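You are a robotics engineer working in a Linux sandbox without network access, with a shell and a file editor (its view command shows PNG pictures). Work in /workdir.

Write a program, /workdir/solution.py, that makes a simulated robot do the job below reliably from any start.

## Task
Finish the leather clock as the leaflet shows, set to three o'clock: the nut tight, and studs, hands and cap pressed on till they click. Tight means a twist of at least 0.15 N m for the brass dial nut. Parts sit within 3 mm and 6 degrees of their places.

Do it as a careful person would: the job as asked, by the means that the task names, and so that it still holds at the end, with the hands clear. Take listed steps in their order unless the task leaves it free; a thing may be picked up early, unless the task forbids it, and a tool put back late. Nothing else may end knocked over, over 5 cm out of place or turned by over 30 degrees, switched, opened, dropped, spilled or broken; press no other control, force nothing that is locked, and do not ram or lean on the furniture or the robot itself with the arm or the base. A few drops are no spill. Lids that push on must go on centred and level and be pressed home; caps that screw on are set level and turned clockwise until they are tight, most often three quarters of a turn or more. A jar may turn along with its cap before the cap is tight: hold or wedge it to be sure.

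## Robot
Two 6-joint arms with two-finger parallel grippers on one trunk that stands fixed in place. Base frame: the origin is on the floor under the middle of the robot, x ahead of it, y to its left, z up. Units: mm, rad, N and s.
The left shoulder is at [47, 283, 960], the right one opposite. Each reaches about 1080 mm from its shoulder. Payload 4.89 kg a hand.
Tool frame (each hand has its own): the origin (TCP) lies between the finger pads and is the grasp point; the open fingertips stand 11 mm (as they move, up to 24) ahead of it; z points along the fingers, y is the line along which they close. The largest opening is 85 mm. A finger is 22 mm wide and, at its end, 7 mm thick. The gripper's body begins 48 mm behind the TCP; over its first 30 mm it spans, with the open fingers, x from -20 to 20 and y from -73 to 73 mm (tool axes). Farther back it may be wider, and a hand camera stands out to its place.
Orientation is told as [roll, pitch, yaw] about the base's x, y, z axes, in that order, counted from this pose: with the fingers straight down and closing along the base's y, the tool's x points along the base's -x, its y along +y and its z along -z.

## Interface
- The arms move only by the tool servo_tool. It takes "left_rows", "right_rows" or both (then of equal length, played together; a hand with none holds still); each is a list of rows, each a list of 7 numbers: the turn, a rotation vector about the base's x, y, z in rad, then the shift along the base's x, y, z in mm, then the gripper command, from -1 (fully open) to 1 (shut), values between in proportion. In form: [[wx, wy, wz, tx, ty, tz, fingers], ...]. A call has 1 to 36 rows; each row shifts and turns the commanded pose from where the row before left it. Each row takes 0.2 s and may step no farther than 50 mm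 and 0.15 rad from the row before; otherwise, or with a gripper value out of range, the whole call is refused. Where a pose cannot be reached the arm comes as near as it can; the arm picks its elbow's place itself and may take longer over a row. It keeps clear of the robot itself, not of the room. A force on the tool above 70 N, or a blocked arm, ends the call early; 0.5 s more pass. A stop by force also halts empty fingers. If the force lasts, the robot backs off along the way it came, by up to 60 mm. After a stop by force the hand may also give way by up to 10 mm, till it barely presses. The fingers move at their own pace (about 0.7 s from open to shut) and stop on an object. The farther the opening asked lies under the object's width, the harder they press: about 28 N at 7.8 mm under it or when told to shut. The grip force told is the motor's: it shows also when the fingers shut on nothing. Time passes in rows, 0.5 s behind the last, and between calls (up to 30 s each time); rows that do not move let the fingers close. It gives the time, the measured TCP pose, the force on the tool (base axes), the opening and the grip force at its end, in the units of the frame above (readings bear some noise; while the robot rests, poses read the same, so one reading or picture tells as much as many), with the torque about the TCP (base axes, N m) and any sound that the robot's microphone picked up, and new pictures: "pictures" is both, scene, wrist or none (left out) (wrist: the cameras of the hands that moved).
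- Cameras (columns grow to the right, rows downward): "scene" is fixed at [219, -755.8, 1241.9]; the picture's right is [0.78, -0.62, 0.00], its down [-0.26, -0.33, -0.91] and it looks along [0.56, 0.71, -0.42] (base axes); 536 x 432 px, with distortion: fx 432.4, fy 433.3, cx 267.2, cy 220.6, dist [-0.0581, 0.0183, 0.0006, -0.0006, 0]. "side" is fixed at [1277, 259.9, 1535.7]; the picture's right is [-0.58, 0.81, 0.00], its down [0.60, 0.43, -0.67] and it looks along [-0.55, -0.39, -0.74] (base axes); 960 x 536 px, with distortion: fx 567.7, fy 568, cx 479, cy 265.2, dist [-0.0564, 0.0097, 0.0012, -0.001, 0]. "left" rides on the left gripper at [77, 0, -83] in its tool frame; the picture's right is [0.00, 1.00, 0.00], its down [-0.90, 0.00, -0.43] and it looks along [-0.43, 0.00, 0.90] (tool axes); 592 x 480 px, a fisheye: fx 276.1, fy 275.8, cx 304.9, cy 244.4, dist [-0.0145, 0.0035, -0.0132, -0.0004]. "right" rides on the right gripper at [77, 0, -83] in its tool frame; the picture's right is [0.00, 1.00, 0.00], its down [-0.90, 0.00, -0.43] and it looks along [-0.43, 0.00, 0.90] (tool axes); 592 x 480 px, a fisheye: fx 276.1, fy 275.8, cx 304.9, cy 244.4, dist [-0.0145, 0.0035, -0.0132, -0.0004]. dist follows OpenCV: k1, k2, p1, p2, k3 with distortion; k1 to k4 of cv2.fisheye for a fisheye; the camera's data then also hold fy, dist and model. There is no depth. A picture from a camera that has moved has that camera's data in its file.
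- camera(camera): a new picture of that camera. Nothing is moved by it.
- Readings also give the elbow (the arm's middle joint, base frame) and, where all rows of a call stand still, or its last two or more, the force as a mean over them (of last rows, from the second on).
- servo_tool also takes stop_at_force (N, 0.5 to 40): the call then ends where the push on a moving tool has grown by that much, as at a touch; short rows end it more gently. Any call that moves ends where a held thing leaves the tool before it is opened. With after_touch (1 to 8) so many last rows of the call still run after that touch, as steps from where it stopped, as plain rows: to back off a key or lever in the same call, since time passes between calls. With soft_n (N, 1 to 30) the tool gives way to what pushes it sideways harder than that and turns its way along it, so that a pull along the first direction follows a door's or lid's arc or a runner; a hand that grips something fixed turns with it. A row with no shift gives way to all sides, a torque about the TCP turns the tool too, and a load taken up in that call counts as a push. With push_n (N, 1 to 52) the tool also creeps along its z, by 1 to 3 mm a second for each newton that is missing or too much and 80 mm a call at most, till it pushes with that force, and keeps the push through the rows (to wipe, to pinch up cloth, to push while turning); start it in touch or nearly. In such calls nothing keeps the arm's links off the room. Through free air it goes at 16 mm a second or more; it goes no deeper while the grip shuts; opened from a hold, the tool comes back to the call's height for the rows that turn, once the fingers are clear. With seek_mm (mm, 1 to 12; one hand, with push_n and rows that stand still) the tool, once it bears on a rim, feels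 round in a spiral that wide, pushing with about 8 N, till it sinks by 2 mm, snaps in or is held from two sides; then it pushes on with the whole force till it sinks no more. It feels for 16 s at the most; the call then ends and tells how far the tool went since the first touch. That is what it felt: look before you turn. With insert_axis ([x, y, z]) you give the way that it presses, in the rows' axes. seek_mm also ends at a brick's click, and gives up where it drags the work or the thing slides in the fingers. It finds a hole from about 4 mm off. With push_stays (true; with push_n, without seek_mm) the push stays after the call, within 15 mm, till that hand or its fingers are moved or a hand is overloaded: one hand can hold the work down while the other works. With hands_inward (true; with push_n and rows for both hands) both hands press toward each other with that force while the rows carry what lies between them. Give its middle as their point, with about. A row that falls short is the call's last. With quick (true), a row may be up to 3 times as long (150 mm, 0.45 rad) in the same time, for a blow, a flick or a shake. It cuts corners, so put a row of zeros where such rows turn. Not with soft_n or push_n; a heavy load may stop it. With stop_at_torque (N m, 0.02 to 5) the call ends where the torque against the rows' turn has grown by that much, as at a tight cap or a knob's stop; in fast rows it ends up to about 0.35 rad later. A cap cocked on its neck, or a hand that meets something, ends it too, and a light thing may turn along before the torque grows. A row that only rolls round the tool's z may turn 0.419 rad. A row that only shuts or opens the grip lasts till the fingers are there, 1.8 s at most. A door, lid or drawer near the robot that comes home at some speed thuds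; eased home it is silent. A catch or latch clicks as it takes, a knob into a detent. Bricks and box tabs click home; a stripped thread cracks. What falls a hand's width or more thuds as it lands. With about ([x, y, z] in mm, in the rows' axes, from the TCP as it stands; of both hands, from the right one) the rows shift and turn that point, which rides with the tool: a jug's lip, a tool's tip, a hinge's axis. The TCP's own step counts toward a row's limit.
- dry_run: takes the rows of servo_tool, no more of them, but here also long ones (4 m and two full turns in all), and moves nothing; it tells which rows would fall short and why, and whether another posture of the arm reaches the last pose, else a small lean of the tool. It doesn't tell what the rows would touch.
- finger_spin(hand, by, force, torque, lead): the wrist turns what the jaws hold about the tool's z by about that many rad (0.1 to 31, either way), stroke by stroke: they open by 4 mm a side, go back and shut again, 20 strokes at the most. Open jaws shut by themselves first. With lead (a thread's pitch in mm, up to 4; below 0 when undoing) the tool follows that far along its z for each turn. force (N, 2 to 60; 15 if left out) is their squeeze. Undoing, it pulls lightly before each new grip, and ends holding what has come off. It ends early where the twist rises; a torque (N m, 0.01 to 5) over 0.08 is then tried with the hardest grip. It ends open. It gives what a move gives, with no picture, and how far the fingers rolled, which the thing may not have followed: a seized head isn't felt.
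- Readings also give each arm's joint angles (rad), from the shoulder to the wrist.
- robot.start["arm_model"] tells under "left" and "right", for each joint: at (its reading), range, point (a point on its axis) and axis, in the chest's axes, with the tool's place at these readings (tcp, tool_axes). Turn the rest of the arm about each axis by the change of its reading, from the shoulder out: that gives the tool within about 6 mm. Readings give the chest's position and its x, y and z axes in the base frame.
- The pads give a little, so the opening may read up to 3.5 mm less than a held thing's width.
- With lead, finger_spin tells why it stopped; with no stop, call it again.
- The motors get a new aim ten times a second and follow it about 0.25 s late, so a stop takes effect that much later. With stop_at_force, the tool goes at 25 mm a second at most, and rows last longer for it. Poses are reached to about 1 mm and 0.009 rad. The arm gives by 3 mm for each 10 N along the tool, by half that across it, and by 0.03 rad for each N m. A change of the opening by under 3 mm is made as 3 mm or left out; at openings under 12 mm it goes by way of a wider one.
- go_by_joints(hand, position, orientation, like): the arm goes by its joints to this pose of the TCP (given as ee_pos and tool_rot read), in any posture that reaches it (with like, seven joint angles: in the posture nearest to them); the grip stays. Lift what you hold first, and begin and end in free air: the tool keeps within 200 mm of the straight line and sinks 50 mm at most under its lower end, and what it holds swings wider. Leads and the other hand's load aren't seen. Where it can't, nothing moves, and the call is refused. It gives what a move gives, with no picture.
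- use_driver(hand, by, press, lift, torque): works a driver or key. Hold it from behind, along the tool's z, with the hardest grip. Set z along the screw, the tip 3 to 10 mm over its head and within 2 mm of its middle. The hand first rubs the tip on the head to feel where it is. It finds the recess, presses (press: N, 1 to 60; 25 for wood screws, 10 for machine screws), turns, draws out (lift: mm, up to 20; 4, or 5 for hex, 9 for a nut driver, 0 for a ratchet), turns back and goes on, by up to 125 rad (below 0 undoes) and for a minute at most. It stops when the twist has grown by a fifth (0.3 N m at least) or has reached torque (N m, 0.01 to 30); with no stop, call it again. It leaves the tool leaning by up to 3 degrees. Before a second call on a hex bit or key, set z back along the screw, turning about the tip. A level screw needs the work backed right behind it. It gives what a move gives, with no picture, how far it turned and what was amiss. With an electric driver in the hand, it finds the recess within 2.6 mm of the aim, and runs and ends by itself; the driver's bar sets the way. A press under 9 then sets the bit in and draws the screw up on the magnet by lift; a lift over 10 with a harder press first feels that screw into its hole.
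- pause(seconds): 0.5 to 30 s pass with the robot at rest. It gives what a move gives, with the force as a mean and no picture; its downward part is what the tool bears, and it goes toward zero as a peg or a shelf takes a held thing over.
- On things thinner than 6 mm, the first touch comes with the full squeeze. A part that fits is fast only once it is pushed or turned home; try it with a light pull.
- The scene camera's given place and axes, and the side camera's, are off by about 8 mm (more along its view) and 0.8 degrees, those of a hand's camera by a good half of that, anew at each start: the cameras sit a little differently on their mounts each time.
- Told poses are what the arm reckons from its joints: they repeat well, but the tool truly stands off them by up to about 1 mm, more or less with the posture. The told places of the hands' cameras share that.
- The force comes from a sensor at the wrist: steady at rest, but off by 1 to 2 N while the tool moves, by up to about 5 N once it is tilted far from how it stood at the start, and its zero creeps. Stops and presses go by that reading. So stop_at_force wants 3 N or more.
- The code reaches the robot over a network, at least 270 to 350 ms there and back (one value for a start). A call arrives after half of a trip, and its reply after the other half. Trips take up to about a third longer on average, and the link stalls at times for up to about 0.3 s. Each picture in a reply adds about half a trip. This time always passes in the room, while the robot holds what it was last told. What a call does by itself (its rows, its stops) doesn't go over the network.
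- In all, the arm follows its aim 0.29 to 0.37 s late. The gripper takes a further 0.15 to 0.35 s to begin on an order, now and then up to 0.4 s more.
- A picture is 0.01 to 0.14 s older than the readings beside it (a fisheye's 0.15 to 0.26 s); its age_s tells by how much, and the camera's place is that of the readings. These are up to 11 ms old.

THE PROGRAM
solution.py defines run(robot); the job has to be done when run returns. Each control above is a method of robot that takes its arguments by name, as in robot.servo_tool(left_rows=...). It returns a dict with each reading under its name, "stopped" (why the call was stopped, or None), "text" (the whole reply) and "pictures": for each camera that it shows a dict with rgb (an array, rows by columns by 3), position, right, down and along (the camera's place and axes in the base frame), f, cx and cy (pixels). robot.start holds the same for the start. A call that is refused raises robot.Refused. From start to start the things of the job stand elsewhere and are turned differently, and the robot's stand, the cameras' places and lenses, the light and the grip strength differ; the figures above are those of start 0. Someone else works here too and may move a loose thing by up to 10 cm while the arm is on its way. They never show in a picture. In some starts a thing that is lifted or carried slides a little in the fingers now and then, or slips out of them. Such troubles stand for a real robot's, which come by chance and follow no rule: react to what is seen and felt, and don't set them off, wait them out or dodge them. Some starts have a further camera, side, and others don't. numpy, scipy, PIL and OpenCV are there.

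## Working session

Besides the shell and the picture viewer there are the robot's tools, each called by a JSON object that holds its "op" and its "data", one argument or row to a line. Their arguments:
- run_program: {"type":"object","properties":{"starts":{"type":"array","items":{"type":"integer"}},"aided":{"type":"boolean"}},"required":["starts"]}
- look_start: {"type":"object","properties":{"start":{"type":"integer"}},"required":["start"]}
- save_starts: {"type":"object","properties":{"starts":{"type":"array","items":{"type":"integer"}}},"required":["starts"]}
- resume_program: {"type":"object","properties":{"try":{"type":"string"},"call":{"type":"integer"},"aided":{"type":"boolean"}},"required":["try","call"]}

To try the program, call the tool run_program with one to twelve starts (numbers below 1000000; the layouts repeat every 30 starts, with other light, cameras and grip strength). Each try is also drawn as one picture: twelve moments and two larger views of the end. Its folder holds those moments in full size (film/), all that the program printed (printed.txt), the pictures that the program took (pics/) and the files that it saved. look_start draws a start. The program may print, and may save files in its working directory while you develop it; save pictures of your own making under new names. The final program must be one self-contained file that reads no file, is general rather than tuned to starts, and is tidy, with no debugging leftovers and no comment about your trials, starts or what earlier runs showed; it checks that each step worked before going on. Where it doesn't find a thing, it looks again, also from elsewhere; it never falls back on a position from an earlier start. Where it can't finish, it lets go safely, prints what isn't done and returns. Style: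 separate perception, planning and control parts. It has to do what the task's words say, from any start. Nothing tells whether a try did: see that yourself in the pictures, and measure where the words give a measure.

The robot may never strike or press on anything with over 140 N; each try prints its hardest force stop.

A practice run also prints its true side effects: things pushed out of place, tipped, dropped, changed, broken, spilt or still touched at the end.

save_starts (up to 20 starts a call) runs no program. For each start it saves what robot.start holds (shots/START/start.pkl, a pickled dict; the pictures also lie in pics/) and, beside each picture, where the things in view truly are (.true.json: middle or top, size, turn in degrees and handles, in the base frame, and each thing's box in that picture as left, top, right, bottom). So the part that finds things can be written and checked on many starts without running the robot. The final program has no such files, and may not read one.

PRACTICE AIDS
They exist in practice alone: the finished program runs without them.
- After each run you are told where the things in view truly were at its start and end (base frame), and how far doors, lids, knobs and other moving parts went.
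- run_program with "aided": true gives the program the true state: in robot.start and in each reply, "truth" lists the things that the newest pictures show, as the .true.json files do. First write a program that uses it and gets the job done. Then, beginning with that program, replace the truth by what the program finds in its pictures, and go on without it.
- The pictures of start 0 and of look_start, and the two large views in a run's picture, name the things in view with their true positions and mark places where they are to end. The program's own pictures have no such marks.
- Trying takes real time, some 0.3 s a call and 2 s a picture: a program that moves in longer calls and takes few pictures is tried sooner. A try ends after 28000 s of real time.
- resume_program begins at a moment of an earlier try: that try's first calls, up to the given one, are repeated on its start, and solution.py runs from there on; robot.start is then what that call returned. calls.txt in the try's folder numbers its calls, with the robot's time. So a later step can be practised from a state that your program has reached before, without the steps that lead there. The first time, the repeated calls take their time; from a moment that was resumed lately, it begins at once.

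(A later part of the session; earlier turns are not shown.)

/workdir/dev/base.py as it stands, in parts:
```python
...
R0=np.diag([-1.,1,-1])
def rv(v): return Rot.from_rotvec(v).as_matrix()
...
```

```bash
cd /workdir; cat > dev/cal0.py <<'E'
import pickle,glob,sys,numpy as np,cv2
from scipy.optimize import least_squares
from scipy.spatial.transform import Rotation as Rot
sys.path.insert(0,'dev')
from base import *
def proj(pic,Rc,pc,X,k=None):
    c=(X-pc)@Rc
    r=np.hypot(c[:,0],c[:,1]); th=np.arctan2(r,c[:,2]); d=pic['dist']
    td=th*(1+d[0]*th**2+d[1]*th**4+d[2]*th**6+d[3]*th**8)
    f=np.array([pic['f'],pic['fy']]); cc=np.array([pic['cx'],pic['cy']])
    if k is not None: f=f*(1+k[0]); cc=cc+k[1:3]; td=td*(1+k[3]*th**2)
    return c[:,:2]*(td/r)[:,None]*f+cc
def blobs(rgb):
    g=rgb[...,0].astype(np.float32)
    bg=cv2.morphologyEx(cv2.GaussianBlur(g,(0,0),.8),cv2.MORPH_CLOSE,cv2.getStructuringElement(cv2.MORPH_ELLIPSE,(21,21)))
    d=1-g/np.maximum(bg,1)
    m=((d>.55)&(bg>70)).astype(np.uint8)
    n,lab,st,cen=cv2.connectedComponentsWithStats(m)
    out=[]
    for i in range(1,n):
        if 5<st[i,4]<250 and st[i,4]>.55*st[i,2]*st[i,3]:
            mm=cv2.dilate((lab==i).astype(np.uint8),np.ones((3,3)))>0
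            w=np.clip(d[mm]-.2,0,.55); y,x=np.nonzero(mm)
            out.append([(w*x).sum()/w.sum(),(w*y).sum()/w.sum(),w.sum()/.55])
    return np.array(out)
for side in ('right','left'):
    obs=[]
    for k in range(15):
        pic=pickle.load(open(f'runs/004_start0/cal_{side}_{k}.pkl','rb'))['pictures'][side]
        r=pickle.load(open(f'runs/004_start0/cal_{side}_{k}_r.pkl','rb'))
        Rc=np.array([pic['right'],pic['down'],pic['along']]).T; pc=np.array(pic['position'])
        Rt=Rot.from_euler('xyz',r[side+'_tool_rot']).as_matrix()@R0; pt=np.array(r[side+'_ee_pos'])
        if k<4: print(np.round(Rt.T@(pc-pt),2),np.round(Rt.T@Rc[:,2],4))
        obs.append((pic,Rc,pc,blobs(pic['rgb'])))
    def holes(x): a=x[9]+np.arange(12)*np.pi/6; return np.c_[x[6]+x[10]*np.cos(a),x[7]+x[10]*np.sin(a),np.full(12,x[8])]
    x=np.r_[np.zeros(6),790,-98,774,0,90,0,0,0,0]
    for it,(gate,intr) in enumerate([(20,0),(6,0),(3,0),(3,1)]):
        M=[]
        for pic,Rc,pc,b in obs:
            uv=proj(pic,Rc@rv(x[:3]),pc+Rc@x[3:6],holes(x))
            D=np.linalg.norm(uv[:,None]-b[None,:,:2],axis=2); j=D.argmin(1); ok=D.min(1)<gate
            M.append((np.nonzero(ok)[0],b[j[ok],:2]))
        def res(x): return np.concatenate([(proj(pic,Rc@rv(x[:3]),pc+Rc@x[3:6],holes(x)[i],x[11:] if intr else None)-u).ravel() for (pic,Rc,pc,b),(i,u) in zip(obs,M)])
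        s=least_squares(res,x,loss='soft_l1'); x=s.x
        print(side,len(s.fun)//2,'rms',s.fun.std().round(3),np.round(np.degrees(x[:3]),2),np.round(x[3:9],2),np.degrees(x[9]).round(2),x[10].round(2),x[11:].round(4))
        if it==2:
          for (pic,Rc,pc,b),(i,u) in zip(obs,M):
            def r2(y): 
                z=x.copy(); z[6:10]+=y
                return (proj(pic,Rc@rv(x[:3]),pc+Rc@x[3:6],holes(z)[i])-u).ravel()
            s2=least_squares(r2,np.zeros(4)); print('   ',len(i),s2.x[:3].round(2),np.degrees(s2.x[3]).round(2),s2.fun.std().round(2))
E
python3 dev/cal0.py
```

```text
[ 76.17  -1.07 -82.85] [-0.4332  0.0017  0.9012]
[ 76.49  -0.49 -82.73] [-4.308e-01 -8.000e-04  9.025e-01]
[ 75.8   -0.87 -83.63] [-4.300e-01  4.000e-04  9.028e-01]
[ 76.95  -0.83 -83.22] [-0.4299 -0.0014  0.9029]
right 178 rms 0.824 [-0.43 -0.09  0.38] [  2.73   3.41  -4.01 790.3  -97.4  773.37] -0.15 86.12 [0. 0. 0. 0.]
right 178 rms 0.221 [-0.43 -0.04  0.31] [  2.58   3.43  -4.04 790.29 -97.39 773.4 ] -0.07 86.11 [0. 0. 0. 0.]
right 178 rms 0.221 [-0.43 -0.04  0.31] [  2.58   3.43  -4.04 790.29 -97.39 773.4 ] -0.07 86.11 [0. 0. 0. 0.]
    12 [0.34 0.05 0.24] -0.0 0.09
    12 [-0.23  0.25 -0.06] 0.03 0.08
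    12 [-0.1   0.    0.02] -0.0 0.07
    12 [-0.11 -0.25  0.11] 0.0 0.06
    12 [-0.05  0.13 -0.19] -0.02 0.06
    11 [ 0.03 -0.15 -0.05] -0.0 0.04
    12 [-0.03  0.12  0.  ] -0.02 0.08
    12 [0.26 0.04 0.18] 0.07 0.05
    12 [ 0.18 -0.11  0.18] -0.01 0.08
    12 [-0.14  0.08 -0.08] 0.03 0.09
    12 [ 0.08 -0.16  0.15] -0.01 0.06
    12 [ 0.15 -0.02 -0.14] 0.01 0.1
    12 [-0.29 -0.5  -0.45] 0.0 0.07
    11 [-0.03  0.1  -0.02] -0.01 0.17
    12 [-0.26  0.16 -0.11] -0.01 0.06
right 178 rms 0.213 [-0.34 -0.83  0.26] [  2.15   3.13  -3.09 790.29 -97.38 773.44] -0.03 86.29 [-3.0000e-03 -4.1686e+00 -8.2090e-01 -1.9300e-02]
[ 76.48   0.37 -83.52] [-0.4318 -0.0016  0.902 ]
[ 76.97  -0.18 -83.36] [-4.318e-01 -5.000e-04  9.020e-01]
[ 76.91   0.46 -83.22] [-4.315e-01 -2.000e-04  9.021e-01]
[ 76.5    0.15 -83.69] [-0.4316 -0.0016  0.902 ]
left 179 rms 0.188 [-0.06  0.28  0.38] [ -2.86   1.06   7.9  789.63 -97.64 773.43] -0.2 85.24 [0. 0. 0. 0.]
left 179 rms 0.188 [-0.06  0.28  0.38] [ -2.86   1.06   7.9  789.63 -97.64 773.43] -0.2 85.24 [0. 0. 0. 0.]
left 179 rms 0.188 [-0.06  0.28  0.38] [ -2.86   1.06   7.9  789.63 -97.64 773.43] -0.2 85.24 [0. 0. 0. 0.]
    12 [ 0.15 -0.01  0.17] 0.01 0.06
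    12 [-0.09 -0.28  0.05] -0.03 0.07
    12 [-0.06  0.19 -0.32] 0.02 0.05
    12 [0.07 0.15 0.27] -0.01 0.07
    12 [ 0.    0.05 -0.31] -0.04 0.07
    12 [ 0.13 -0.08  0.19] 0.03 0.05
    12 [-0.15  0.03 -0.37] -0.01 0.07
    12 [ 0.11 -0.15 -0.27] 0.03 0.07
    12 [-0.11  0.03  0.04] 0.0 0.06
    12 [0.03 0.04 0.12] 0.0 0.05
    12 [ 0.04 -0.04  0.25] -0.01 0.06
    12 [-0.19 -0.02 -0.17] 0.02 0.06
    12 [-0.23  0.07  0.27] -0.07 0.05
    11 [0.03 0.14 0.12] 0.02 0.08
    12 [-0.13  0.31  0.22] 0.03 0.08
left 179 rms 0.185 [-0.56  0.71  0.39] [ -2.65   1.42   7.45 789.63 -97.64 773.43] -0.2 85.01 [ 0.0055  2.2878  2.7552 -0.0066]
```

```bash
cd /workdir; python3 - <<'E'
import cv2, numpy as np
d='runs/003_start0/'
L=[('pyr90',302,220),('r1',305,220),('r1',365,268),('r2',302,222),('pyr0',303,222),('r3',302,220),('turq',312,226),('nut',310,221),('r4',262,221),('r4',370,178),('r5',310,222),('hour',338,205)]
ims=[cv2.resize(cv2.imread(d+n+'.png')[y-35:y+35,x-35:x+35],None,fx=6,fy=6,interpolation=cv2.INTER_CUBIC) for n,x,y in L]
cv2.imwrite('v/c.png',np.vstack([np.hstack(ims[k*4:k*4+4]) for k in range(3)]))
E
```

```text
(no output)
```

View /workdir/v/c.png

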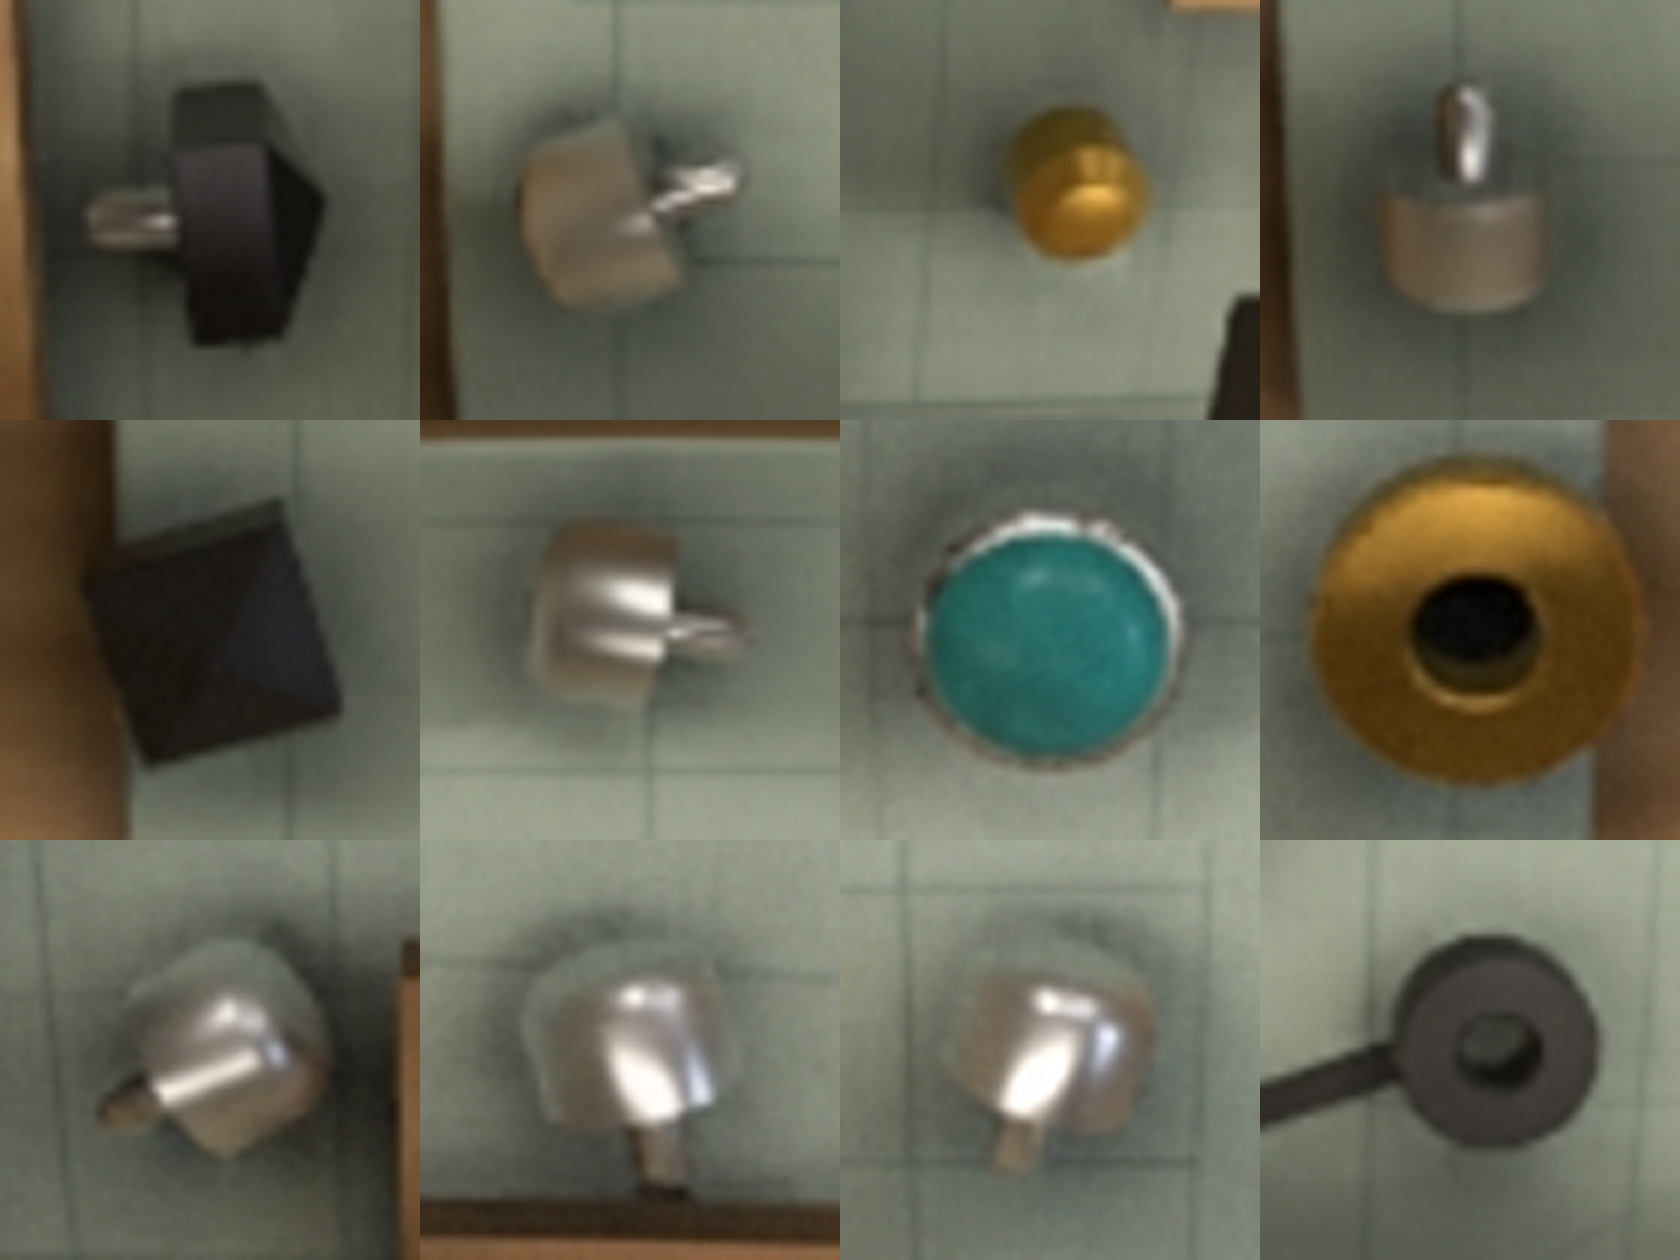

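```bash
cd /workdir; cat > dev/base.py <<'E'
import time, pickle
import numpy as np, cv2
from scipy.spatial.transform import Rotation as Rot
R0=np.diag([-1.,1,-1])
def rv(v): return Rot.from_rotvec(v).as_matrix()
def Rz(a): return rv([0,0,a])
def Ry(a): return rv([0,a,0])
def Rx(a): return rv([a,0,0])
def gw(w): return float(np.clip(1-2*w/85.,-1,1))
def tip(w): return 11+np.sqrt(57.5**2-(37-(85.4-w)/2)**2)-44
def frame(z,x):
    z=np.array(z,float); z/=np.linalg.norm(z); x=np.array(x,float); x=x-z*(x@z); x/=np.linalg.norm(x)
    return np.c_[x,np.cross(z,x),z]
class Arm:
    def __init__(s,robot,side):
        s.robot,s.side=robot,side; s.r=robot.start; s.g=gw(s.r[side+'_width']) if abs(s.r[side+'_grip_force'])<5 else 1.; s.sync()
    def sync(s): s.cp,s.cR=s.p,s.R
    @property
    def p(s): return np.array(s.r[s.side+'_ee_pos'],float)
    @property
    def R(s): return Rot.from_euler('xyz',s.r[s.side+'_tool_rot']).as_matrix()@R0
    def show(s,tag=''):
        print(s.side,tag,np.round(s.cp,1),'->',s.p,'rot err %.4f'%np.linalg.norm(Rot.from_matrix(s.cR@s.R.T).as_rotvec()),'F',s.r[s.side+'_force'],'M',s.r[s.side+'_moment'],'w',s.r[s.side+'_width'],s.r[s.side+'_grip_force'],s.r['stopped'],'t',s.r['time_s'],{k:v for k,v in s.r.items() if not k.startswith(('left_','right_','chest','truth','pictures','text','time_s','stopped','arm_model'))})
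    def go(s,p=None,R=None,g=None,step=40,rstep=.14,hold=0,**kw):
        R=s.cR if R is None else R; p=s.cp if p is None else np.array(p,float)
        if g is not None: s.g=g
        d=p-s.cp; w=Rot.from_matrix(R@s.cR.T).as_rotvec()
        n=int(max(1,np.ceil(np.linalg.norm(d)/step),np.ceil(np.linalg.norm(w)/rstep)))
        rows=[list(w/n)+list(d/n)+[s.g]]*n+[[0]*6+[s.g]]*hold
        s.cp,s.cR=p,R
        while rows:
            s.r=s.robot.servo_tool(**{s.side+'_rows':[[float(x) for x in r] for r in rows[:36]]},**kw); rows=rows[36:]
            s.show('go')
            if s.r['stopped']: s.sync(); break
        return s.r
    def grip(s,w): return s.go(g=gw(w))
    def shot(s,name,cam=None):
        r=s.robot.camera(camera=cam or s.side)
        pic=r['pictures'][cam or s.side]
        r=dict(r); r['state']={k:v for k,v in s.robot.pause(seconds=.5).items()}
        pickle.dump(r,open(name+'.pkl','wb'))
        cv2.imwrite(name+'.png',pic['rgb'][...,::-1])
        return r
E
cat > dev/e3.py <<'E'
def run(robot):
    R=Arm(robot,'right'); L=Arm(robot,'left')
    # left camera looks at the right gripper from the side
    RL=frame([0,-1,-.55],[0,-.55,1])
    L.go([620,150,960],RL)
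    R.go([620,-80,900],R0)
    for k,(yaw,w) in enumerate([(0,85),(np.pi/2,85),(np.pi/2,30),(np.pi/2,0),(np.pi/4,0),(0,0),(-np.pi/2,0)]):
        R.go(R=Rz(yaw)@R0,g=gw(w),hold=3); L.shot(f'grip{k}')
        if k in (2,3): R.shot(f'own{k}')
    R.go(R=R0,g=gw(30))
    def show(name):
        R.shot(name+'_own')
        cam=L.cp+L.cR@[77,0,-83]
        for k,(a,b) in enumerate([(0,0),(np.pi/2,0)]):
            R.go([620,-20,930],Rz(a)@R0)
            L.go([620,45,885],frame([0,-1,0],[0,0,1]) if 0 else RL)
            L.shot(f'{name}_{k}')
        L.go([620,150,960],RL)
    # round stud by its head, lying
    for name,p,yaw,w0,z in [('pyr',[750,-459],np.radians(17),34,757)]:
        Rm=Rz(yaw)@R0
        R.go([*p,850],Rm,gw(w0)); R.go([*p,z+24.4],step=15,stop_at_force=10); R.grip(0); R.go([*p,850]); 
        R.shot(name+'_own')
        R.go([620,-80,900],R0); L.shot(name+'_far')
E
cat dev/base.py dev/e3.py > solution.py
```

```text
(no output)
```

{"op": "run_program", "data": {
  "starts": [0],
  "aided": true
}}

```text
start 0: the program ran to its end; ended at 64 s after 37 calls; force stops 0; side effects: clock stud9 is still touched; picture: runs/005_start0/film.png
truly, at the start (base frame, mm): leather clock dial middle [801.0, -98.0, 778.0], turned -90.0 degrees; leather rosette middle [692.0, 244.0, 748.0], turned 179.0 degrees; turquoise stud middle [653.0, 173.0, 755.0], turned 97.0 degrees; round silver stud middle [791.0, 99.0, 752.0], turned 110.0 degrees; round silver stud middle [639.0, -250.0, 752.0], turned 169.0 degrees; black pyramid stud middle [828.0, -242.0, 753.0], turned -85.0 degrees; round silver stud middle [812.0, 46.0, 752.0], turned -149.0 degrees; round silver stud middle [950.0, -449.0, 752.0], turned 46.0 degrees; black pyramid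 stud middle [653.0, 97.0, 754.0], turned -60.0 degrees; round silver stud middle [810.0, -450.0, 752.0], turned 92.0 degrees; round silver stud middle [984.0, 82.0, 743.0], turned -67.0 degrees; black pyramid stud middle [750.0, -459.0, 754.0], turned 17.0 degrees; round silver stud middle [872.0, 246.0, 752.0], turned 72.0 degrees; round silver stud middle [903.0, -450.0, 752.0], turned -159.0 degrees; brass dial nut middle [781.0, 261.0, 748.0], turned 125.0 degrees; short hour hand middle [937.0, -258.0, 748.0], turned -70.0 degrees
truly, at the end (base frame, mm): leather clock dial middle [801.0, -98.0, 778.0], turned -90.0 degrees; leather rosette middle [692.0, 244.0, 748.0], turned 179.0 degrees; turquoise stud middle [653.0, 173.0, 755.0], turned 97.0 degrees; round silver stud middle [791.0, 99.0, 752.0], turned 110.0 degrees; round silver stud middle [639.0, -250.0, 752.0], turned 169.0 degrees; black pyramid stud middle [828.0, -242.0, 753.0], turned -85.0 degrees; round silver stud middle [812.0, 46.0, 752.0], turned -149.0 degrees; round silver stud middle [950.0, -449.0, 752.0], turned 46.0 degrees; black pyramid stud middle [653.0, 97.0, 754.0], turned -60.0 degrees; round silver stud middle [810.0, -450.0, 752.0], turned 92.0 degrees; round silver stud middle [984.0, 82.0, 743.0], turned -67.0 degrees; black pyramid stud middle [622.0, -80.0, 872.0], turned 0.0 degrees; round silver stud middle [872.0, 246.0, 752.0], turned 72.0 degrees; round silver stud middle [903.0, -450.0, 752.0], turned -159.0 degrees; brass dial nut middle [781.0, 261.0, 748.0], turned 125.0 degrees; short hour hand middle [937.0, -258.0, 748.0], turned -70.0 degrees
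, 0.0, 0.0] w 85.3 0.1 None t 8.1 {"right joints allow a turn about the tool's z of": [2.618, -3.316]}
right go [620. -80. 900.] -> [620.2 -80.  899.3] rot err 0.0029 F [0.1, -0.2, 0.1] M [0.03, -0.02, -0.01] w 85.3 0.0 None t 14.0 {"right joints allow a turn about the tool's z of": [4.189, -1.745]}
right go [620. -80. 900.] -> [620.2 -80.  899.3] rot err 0.0047 F [-0.1, -0.3, 0.3] M [0.04, -0.04, -0.01] w 29.6 0.0 None t 18.6 {"right joints allow a turn about the tool's z of": [4.189, -1.745]}
right go [620. -80. 900.] -> [620.2 -80.  899.3] rot err 0.0047 F [0.0, -0.3, 0.1] M [0.04, -0.02, -0.01] w 0.0 22.4 None t 24.7 {"right joints allow a turn about the tool's z of": [4.189, -1.745]}
right go [620. -80. 900.] -> [620.3 -80.  899.4] rot err 0.0033 F [0.2, -0.3, 0.5] M [0.03, 0.01, -0.01] w 0.0 22.4 None t 31.1 {"right joints allow a turn about the tool's z of": [3.491, -2.618]}
right go [620. -80. 900.] -> [620.3 -80.  899.4] rot err 0.0035 F [0.2, -0.5, 0.2] M [0.07, 0.03, -0.01] w 0.0 22.0 None t 35.8 {"right joints allow a turn about the tool's z of": [2.618, -3.316]}
right go [620. -80. 900.] -> [620.3 -80.1 899.4] rot err 0.0043 F [0.1, 0.1, -0.2] M [-0.01, 0.01, 0.0] w 0.0 22.1 None t 41.6 {"right joints allow a turn about the tool's z of": [1.047, -4.887]}
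right go [620. -80. 900.] -> [620.4 -80.1 899.6] rot err 0.0060 F [0.0, 0.1, 0.0] M [-0.01, 0.0, -0.01] w 29.9 0.1 None t 46.9 {"right joints allow a turn about the tool's z of": [2.618, -3.316]}
right go [ 750. -459.  850.] -> [ 750.  -459.6  849.7] rot err 0.0073 F [0.0, 0.4, -0.2] M [-0.09, 0.0, -0.01] w 34.0 0.0 None t 50.1 {"right joints allow a turn about the tool's z of": [3.491, -2.443]}
right go [ 750.  -459.   781.4] -> [ 750.2 -460.5  781.7] rot err 0.0056 F [0.1, 0.2, 0.1] M [-0.05, -0.01, 0.0] w 34.0 0.1 None t 53.9 {"right joints allow a turn about the tool's z of": [3.491, -2.443]}
right go [ 750.  -459.   781.4] -> [ 749.4 -459.9  781.5] rot err 0.0065 F [0.2, 0.1, 0.5] M [-0.02, 0.01, -0.01] w 18.0 27.7 None t 55.9 {"right joints allow a turn about the tool's z of": [3.491, -2.443]}
right go [ 750. -459.  850.] -> [ 750.1 -460.5  850.4] rot err 0.0065 F [0.1, 0.6, -0.8] M [-0.1, 0.01, -0.03] w 18.0 27.9 None t 57.3 {"right joints allow a turn about the tool's z of": [3.491, -2.443]}
right go [620. -80. 900.] -> [620.2 -79.7 899.5] rot err 0.0045 F [0.1, -0.1, 0.1] M [0.0, 0.01, -0.03] w 18.0 28.2 None t 62.4 {"right joints allow a turn about the tool's z of": [2.618, -3.316]}
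```

```bash
cd /workdir; python3 - <<'E'
import cv2, numpy as np
d='runs/005_start0/'
ims=[cv2.imread(d+n+'.png') for n in 'grip0 grip1 grip2 grip3 grip4 grip5 own2 own3 pyr_own'.split()]
cv2.imwrite('v/c.png',np.vstack([np.hstack(ims[k*3:k*3+3]) for k in range(3)]))
E
```

```text
(no output)
```

View /workdir/v/c.png

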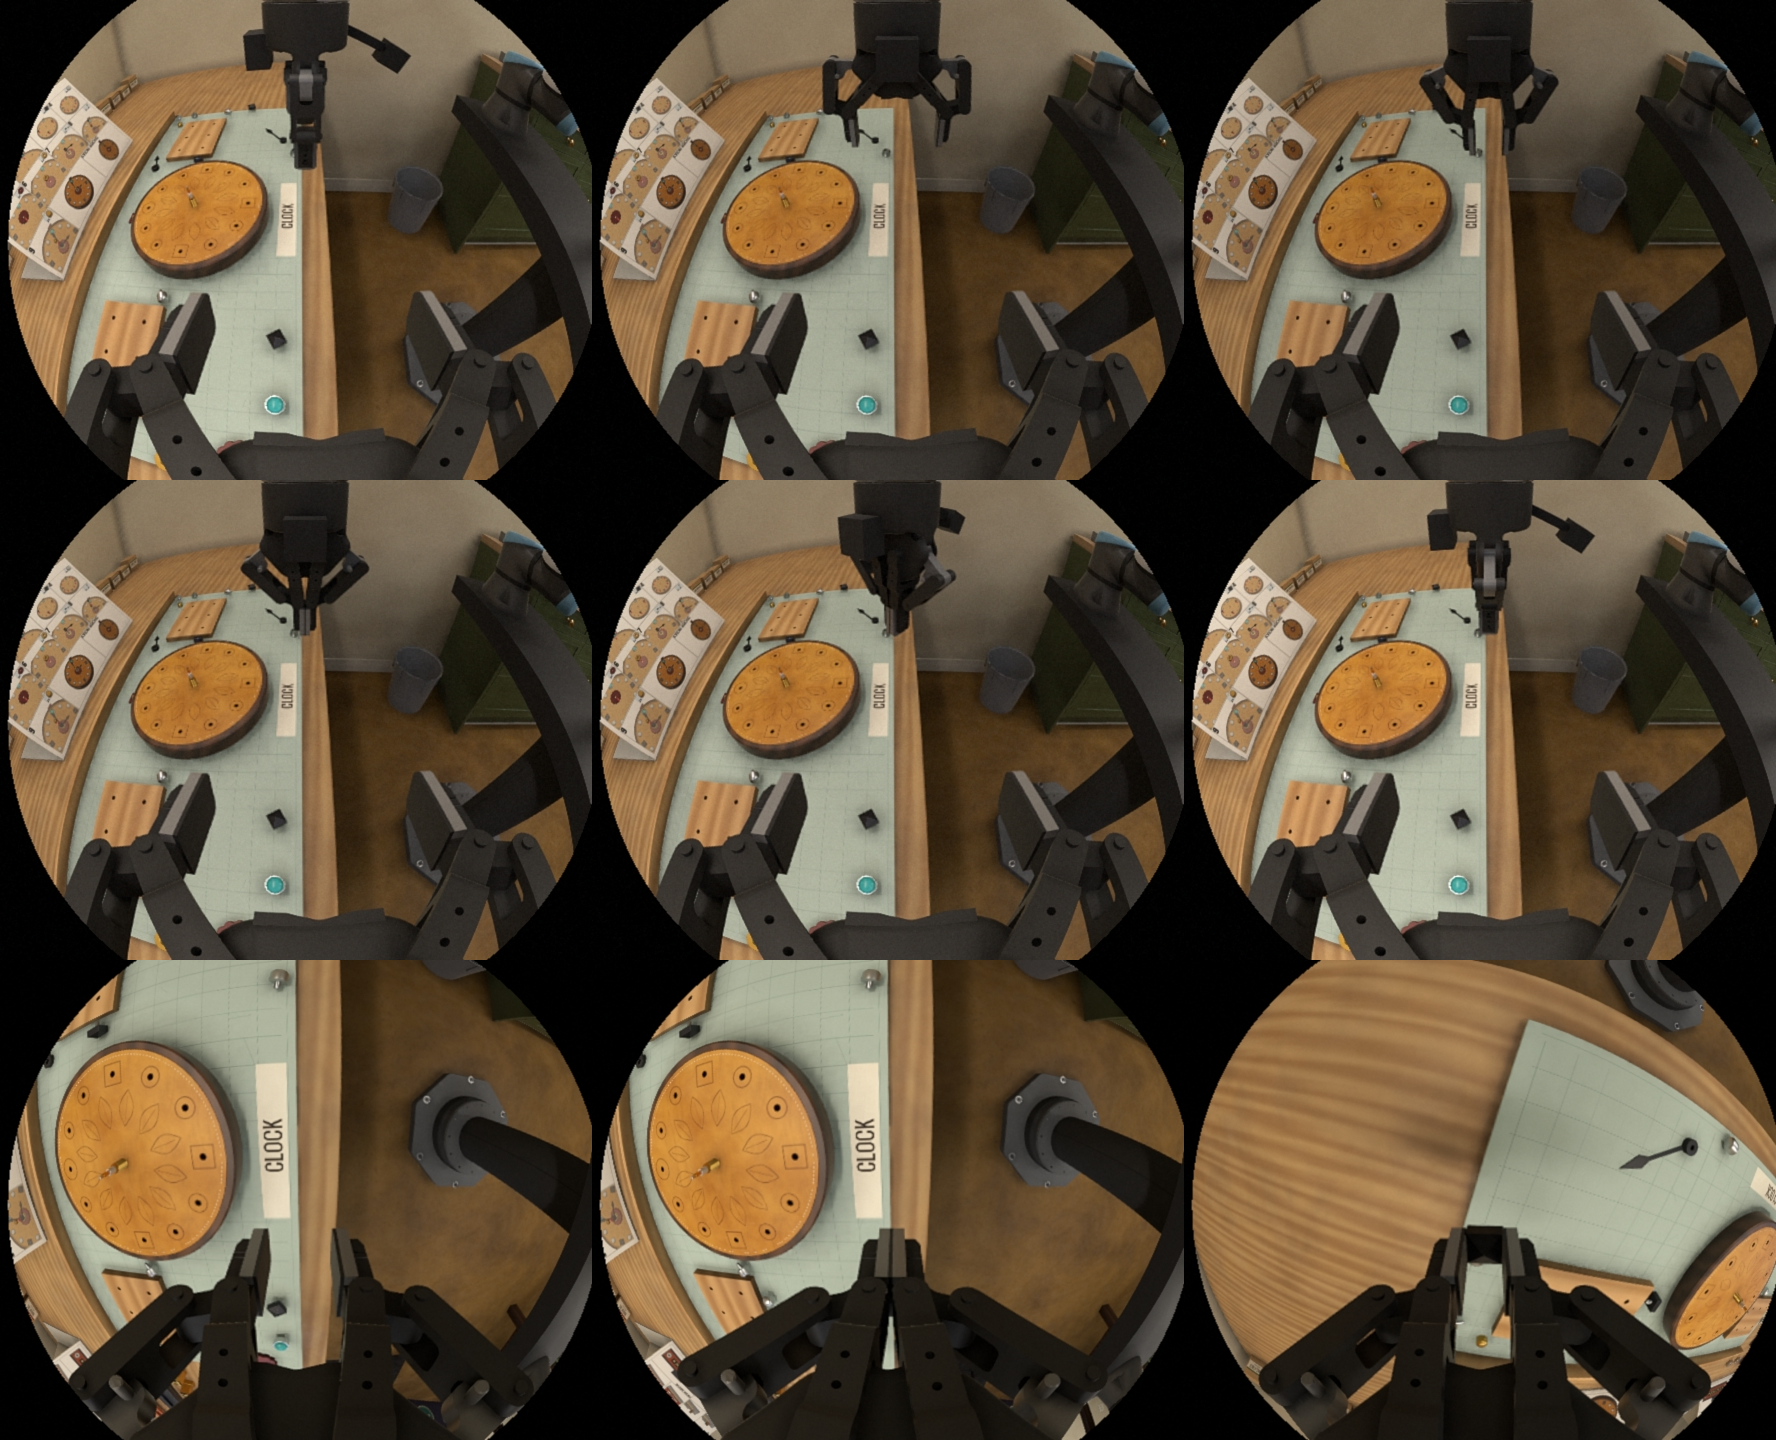

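```bash
cd /workdir; cat > dev/tools.py <<'E'
import pickle,sys,numpy as np,cv2
sys.path.insert(0,'/workdir/dev')
from base import *
CAL0={'right':(np.radians([-0.43,-0.04,0.31]),np.array([2.58,3.43,-4.04])),'left':(np.radians([-0.06,0.28,0.38]),np.array([-2.86,1.06,7.9]))}
def load(path,side):
    r=pickle.load(open(path+'.pkl','rb')); pic=r['pictures'][side]
    Rc=np.array([pic['right'],pic['down'],pic['along']]).T; pc=np.array(pic['position'])
    w,t=CAL0[side]
    return r,pic,Rc@rv(w),pc+Rc@t
def proj(pic,Rc,pc,X):
    c=(X-pc)@Rc
    r=np.hypot(c[...,0],c[...,1])+1e-9; th=np.arctan2(r,c[...,2]); d=pic['dist']
    td=th*(1+d[0]*th**2+d[1]*th**4+d[2]*th**6+d[3]*th**8)
    return c[...,:2]*(td/r)[...,None]*[pic['f'],pic['fy']]+[pic['cx'],pic['cy']]
def rect(path,side,o,u,v,ur,vr,s,grid=10,gamma=1):
    r,pic,Rc,pc=load(path,side)
    a=np.arange(ur[0],ur[1],1/s); b=np.arange(vr[0],vr[1],1/s)
    X=np.array(o)+a[None,:,None]*np.array(u)+b[:,None,None]*np.array(v)
    uv=proj(pic,Rc,pc,X).astype(np.float32)
    im=cv2.remap(np.ascontiguousarray(pic['rgb'][...,::-1]),uv[...,0],uv[...,1],cv2.INTER_CUBIC)
    im=(255*(im/255.)**gamma).astype(np.uint8)
    if grid:
      ov=im.copy()
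      for x in np.arange(np.ceil(ur[0]/grid)*grid,ur[1],grid):
        i=int(round((x-ur[0])*s)); cv2.line(ov,(i,0),(i,im.shape[0]),(255,255,0),1); cv2.putText(im,'%d'%x,(i+1,10),0,.35,(0,255,255),1)
      for x in np.arange(np.ceil(vr[0]/grid)*grid,vr[1],grid):
        i=int(round((x-vr[0])*s)); cv2.line(ov,(0,i),(im.shape[1],i),(255,255,0),1); cv2.putText(im,'%d'%x,(0,i-1),0,.35,(0,255,255),1)
      im=cv2.addWeighted(im,.8,ov,.2,0)
    return im
def tool(path,side):
    st=pickle.load(open(path+'.pkl','rb'))['state']
    return Rot.from_euler('xyz',st[side+'_tool_rot']).as_matrix()@R0,np.array(st[side+'_ee_pos'])
E
python3 - <<'E'
import sys; sys.path.insert(0,'dev')
from tools import *
d='runs/005_start0/'
ims=[]
for n,ax in (('grip5',0),('grip2',1),('grip1',1)):
    R,p=tool(d+n,'right')
    ims.append(rect(d+n,'left',p,R[:,ax],R[:,2],(-80,125) if ax==0 else (-80,80),(-150,40),3.6,gamma=.6))
cv2.imwrite('v/a.png',np.hstack(ims))
E
cat > dev/e4.py <<'E'
def run(robot):
    R=Arm(robot,'right'); L=Arm(robot,'left')
    RL=frame([0,-1,-.4],[0,-.4,1])
    def show(A,B,name,off=(0,0,22)):
        # B's camera looks at what A holds
        s=1 if A is R else -1
        RB=frame([0,-s,0.12],[0,0,1])
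        A.go([600,-s*60,950],Rz(0)@R0)
        cam=np.array([600,s*45,925.]); 
        RB=frame([0,-s,-.15],[0,0,1])
        B.go(cam-RB@[77,0,-83]+[0,s*60,0],RB); B.go(cam-RB@[77,0,-83])
        for k,a in enumerate([0,np.pi/2]):
            A.go(R=Rz(a)@R0,hold=2); B.shot(f'{name}_{k}')
        B.go(B.cp+[0,s*200,50])
    def cycle(A,B,name,p,yaw,w0,z):
        Rm=Rz(np.radians(yaw))@R0
        A.go([*p,850],Rm,gw(w0)); A.go([*p,z+tip(w0-14)],step=15,stop_at_force=10); A.grip(0); A.go([*p,850]); A.shot(name+'_own')
        show(A,B,name)
        A.go([*p,850],Rm); A.go([*p,z+tip(w0-14)+.3],step=15,stop_at_force=10); A.grip(w0); A.go([*p,850]); A.go([600,-300 if A is R else 300,950],R0)
    cycle(R,L,'pyr',[750,-459],17,32,757)
    cycle(R,L,'round',[639,-250],-11,30,749)
    cycle(R,L,'hour',[929.2,-236.6],-70,30,747)
    L.go([600,300,950],R0)
    cycle(L,R,'turq',[653,173],0,36,757)
    cycle(L,R,'nut',[781,261],0,40,748)
    cycle(L,R,'ros',[692,244],0,68,747)
E
cat dev/base.py dev/e4.py > solution.py
```

```text
(no output)
```

View /workdir/v/a.png

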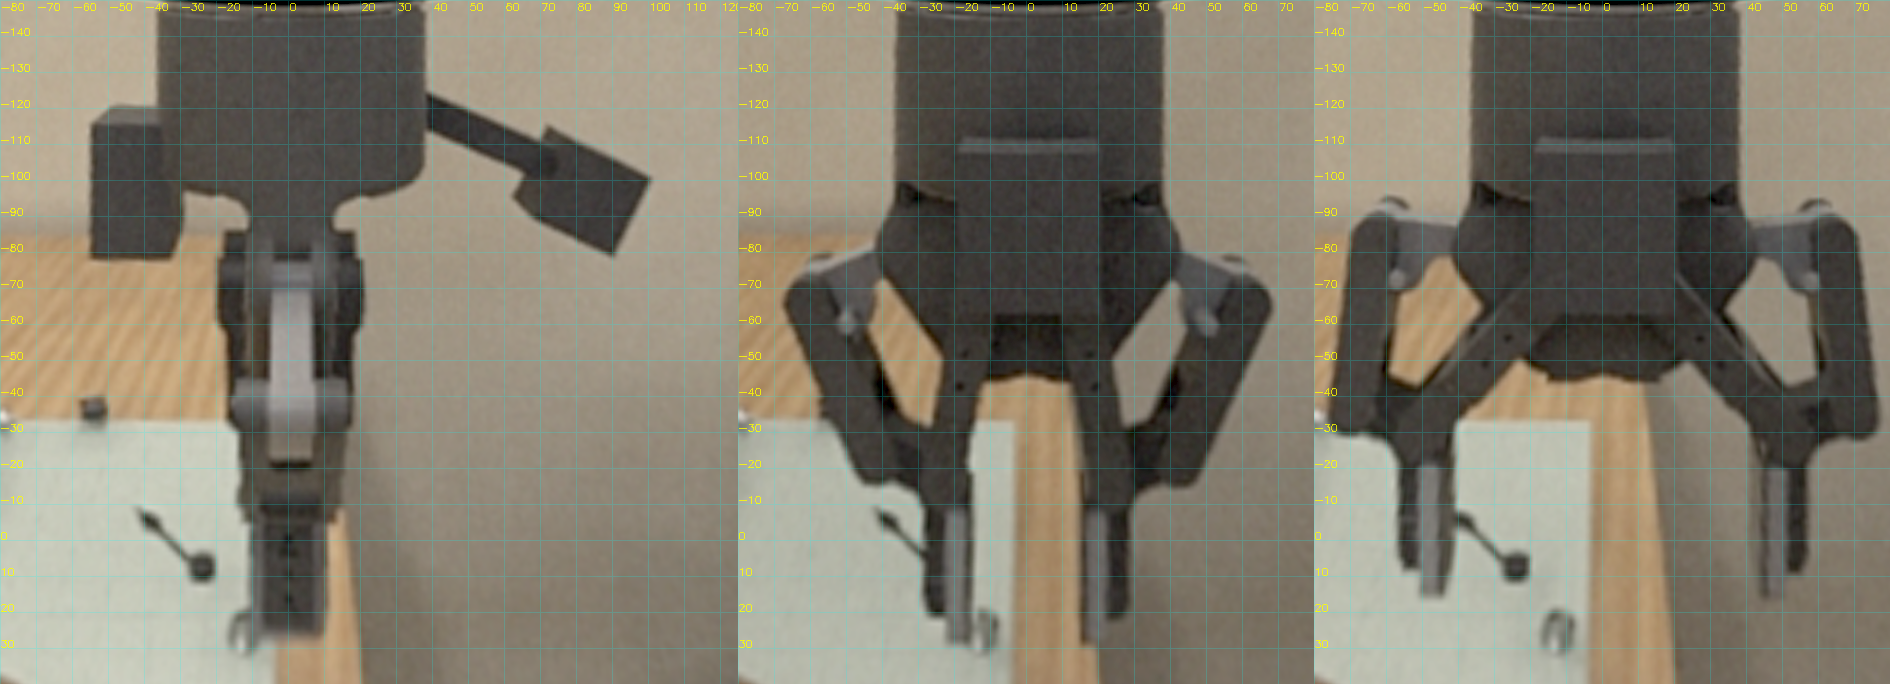

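{"op": "run_program", "data": {
  "starts": [0],
  "aided": true
}}

```text
start 0: the program ran to its end; ended at 259 s after 127 calls; force stops 0; side effects: none; picture: runs/006_start0/film.png
truly, at the start (base frame, mm): leather clock dial middle [801.0, -98.0, 778.0], turned -90.0 degrees; leather rosette middle [692.0, 244.0, 748.0], turned 179.0 degrees; turquoise stud middle [653.0, 173.0, 755.0], turned 97.0 degrees; round silver stud middle [791.0, 99.0, 752.0], turned 110.0 degrees; round silver stud middle [639.0, -250.0, 752.0], turned 169.0 degrees; black pyramid stud middle [828.0, -242.0, 753.0], turned -85.0 degrees; round silver stud middle [812.0, 46.0, 752.0], turned -149.0 degrees; round silver stud middle [950.0, -449.0, 752.0], turned 46.0 degrees; black pyramid stud middle [653.0, 97.0, 754.0], turned -60.0 degrees; round silver stud middle [810.0, -450.0, 752.0], turned 92.0 degrees; round silver stud middle [984.0, 82.0, 743.0], turned -67.0 degrees; black pyramid stud middle [750.0, -459.0, 754.0], turned 17.0 degrees; round silver stud middle [872.0, 246.0, 752.0], turned 72.0 degrees; round silver stud middle [903.0, -450.0, 752.0], turned -159.0 degrees; brass dial nut middle [781.0, 261.0, 748.0], turned 125.0 degrees; short hour hand middle [937.0, -258.0, 748.0], turned -70.0 degrees
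truly, at the end (base frame, mm): leather clock dial middle [801.0, -98.0, 778.0], turned -90.0 degrees; leather rosette middle [693.0, 244.0, 748.0], turned 179.0 degrees; turquoise stud middle [653.0, 173.0, 755.0], turned 98.0 degrees; round silver stud middle [791.0, 99.0, 752.0], turned 110.0 degrees; round silver stud middle [639.0, -249.0, 752.0], turned 169.0 degrees; black pyramid stud middle [828.0, -242.0, 753.0], turned -85.0 degrees; round silver stud middle [812.0, 46.0, 752.0], turned -149.0 degrees; round silver stud middle [950.0, -449.0, 752.0], turned 46.0 degrees; black pyramid stud middle [653.0, 97.0, 754.0], turned -60.0 degrees; round silver stud middle [810.0, -450.0, 752.0], turned 92.0 degrees; round silver stud middle [984.0, 82.0, 743.0], turned -67.0 degrees; black pyramid stud middle [750.0, -460.0, 754.0], turned 17.0 degrees; round silver stud middle [872.0, 246.0, 752.0], turned 72.0 degrees; round silver stud middle [903.0, -450.0, 752.0], turned -159.0 degrees; brass dial nut middle [782.0, 261.0, 748.0], turned 126.0 degrees; short hour hand middle [939.0, -258.0, 748.0], turned -70.0 degrees
-0.02, 0.06, 0.01] w 54.1 27.9 None t 225.9 {"left joints allow a turn about the tool's z of": [2.967, -2.967]}
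left go [692. 244. 850.] -> [693.2 243.9 849.7] rot err 0.0045 F [0.0, -0.4, -0.4] M [0.05, -0.01, 0.01] w 54.1 27.9 None t 227.5 {"left joints allow a turn about the tool's z of": [2.967, -2.967]}
left go [600.  60. 950.] -> [601.3  59.8 949.7] rot err 0.0054 F [0.4, -0.2, 0.5] M [0.02, 0.06, 0.01] w 54.1 27.5 None t 231.6 {"left joints allow a turn about the tool's z of": [3.316, -2.618]}
right go [600.  -34.3 836.5] -> [601.5 -32.1 836.4] rot err 0.0016 F [-1.3, -0.1, -0.5] M [0.24, 0.01, -0.18] w 30.3 0.0 None t 233.5 {"right joints allow a turn about the tool's z of": [1.222, -4.887]}
right go [600.   25.7 836.5] -> [601.3  27.4 835.8] rot err 0.0033 F [-1.6, -0.1, -0.7] M [0.25, -0.01, -0.23] w 30.3 0.2 None t 234.9 {"right joints allow a turn about the tool's z of": [0.698, -5.411]}
left go [600.  60. 950.] -> [601.3  59.6 949.7] rot err 0.0045 F [-0.3, -0.3, 0.0] M [0.03, -0.03, 0.0] w 54.1 28.0 None t 236.6 {"left joints allow a turn about the tool's z of": [3.316, -2.618]}
left go [600.  60. 950.] -> [601.3  59.6 949.5] rot err 0.0018 F [0.4, 0.0, -0.3] M [0.0, 0.06, 0.02] w 54.1 27.6 None t 242.1 {"left joints allow a turn about the tool's z of": [4.887, -1.047]}
right go [ 600.  -174.3  886.5] -> [ 601.1 -172.6  886. ] rot err 0.0076 F [-1.6, 0.5, -1.2] M [0.29, 0.0, -0.22] w 30.3 0.1 None t 246.2 {"right joints allow a turn about the tool's z of": [2.443, -3.491]}
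left go [692. 244. 850.] -> [693.6 243.6 849.7] rot err 0.0020 F [-0.4, -0.3, -0.6] M [0.03, -0.06, 0.03] w 54.1 27.8 None t 249.6 {"left joints allow a turn about the tool's z of": [2.967, -2.967]}
left go [692.  244.  767.7] -> [693.9 243.5 767.8] rot err 0.0020 F [-0.2, 0.0, -0.8] M [-0.02, -0.04, 0.02] w 54.1 27.8 None t 254.0 {"left joints allow a turn about the tool's z of": [2.967, -2.967]}
left go [692.  244.  767.7] -> [693.8 243.5 767.8] rot err 0.0020 F [0.2, 0.0, -0.6] M [0.0, 0.02, 0.01] w 68.0 0.0 None t 255.7 {"left joints allow a turn about the tool's z of": [2.967, -2.967]}
left go [692. 244. 850.] -> [693.7 243.1 849.8] rot err 0.0000 F [0.6, -0.1, -0.9] M [0.02, 0.1, 0.0] w 68.0 0.1 None t 257.3 {"left joints allow a turn about the tool's z of": [2.967, -2.967]}
left go [600. 300. 950.] -> [601.6 299.4 950.3] rot err 0.0035 F [-0.2, -0.6, 0.1] M [0.1, -0.01, 0.01] w 68.0 0.2 None t 259.1 {"left joints allow a turn about the tool's z of": [2.967, -2.967]}
```

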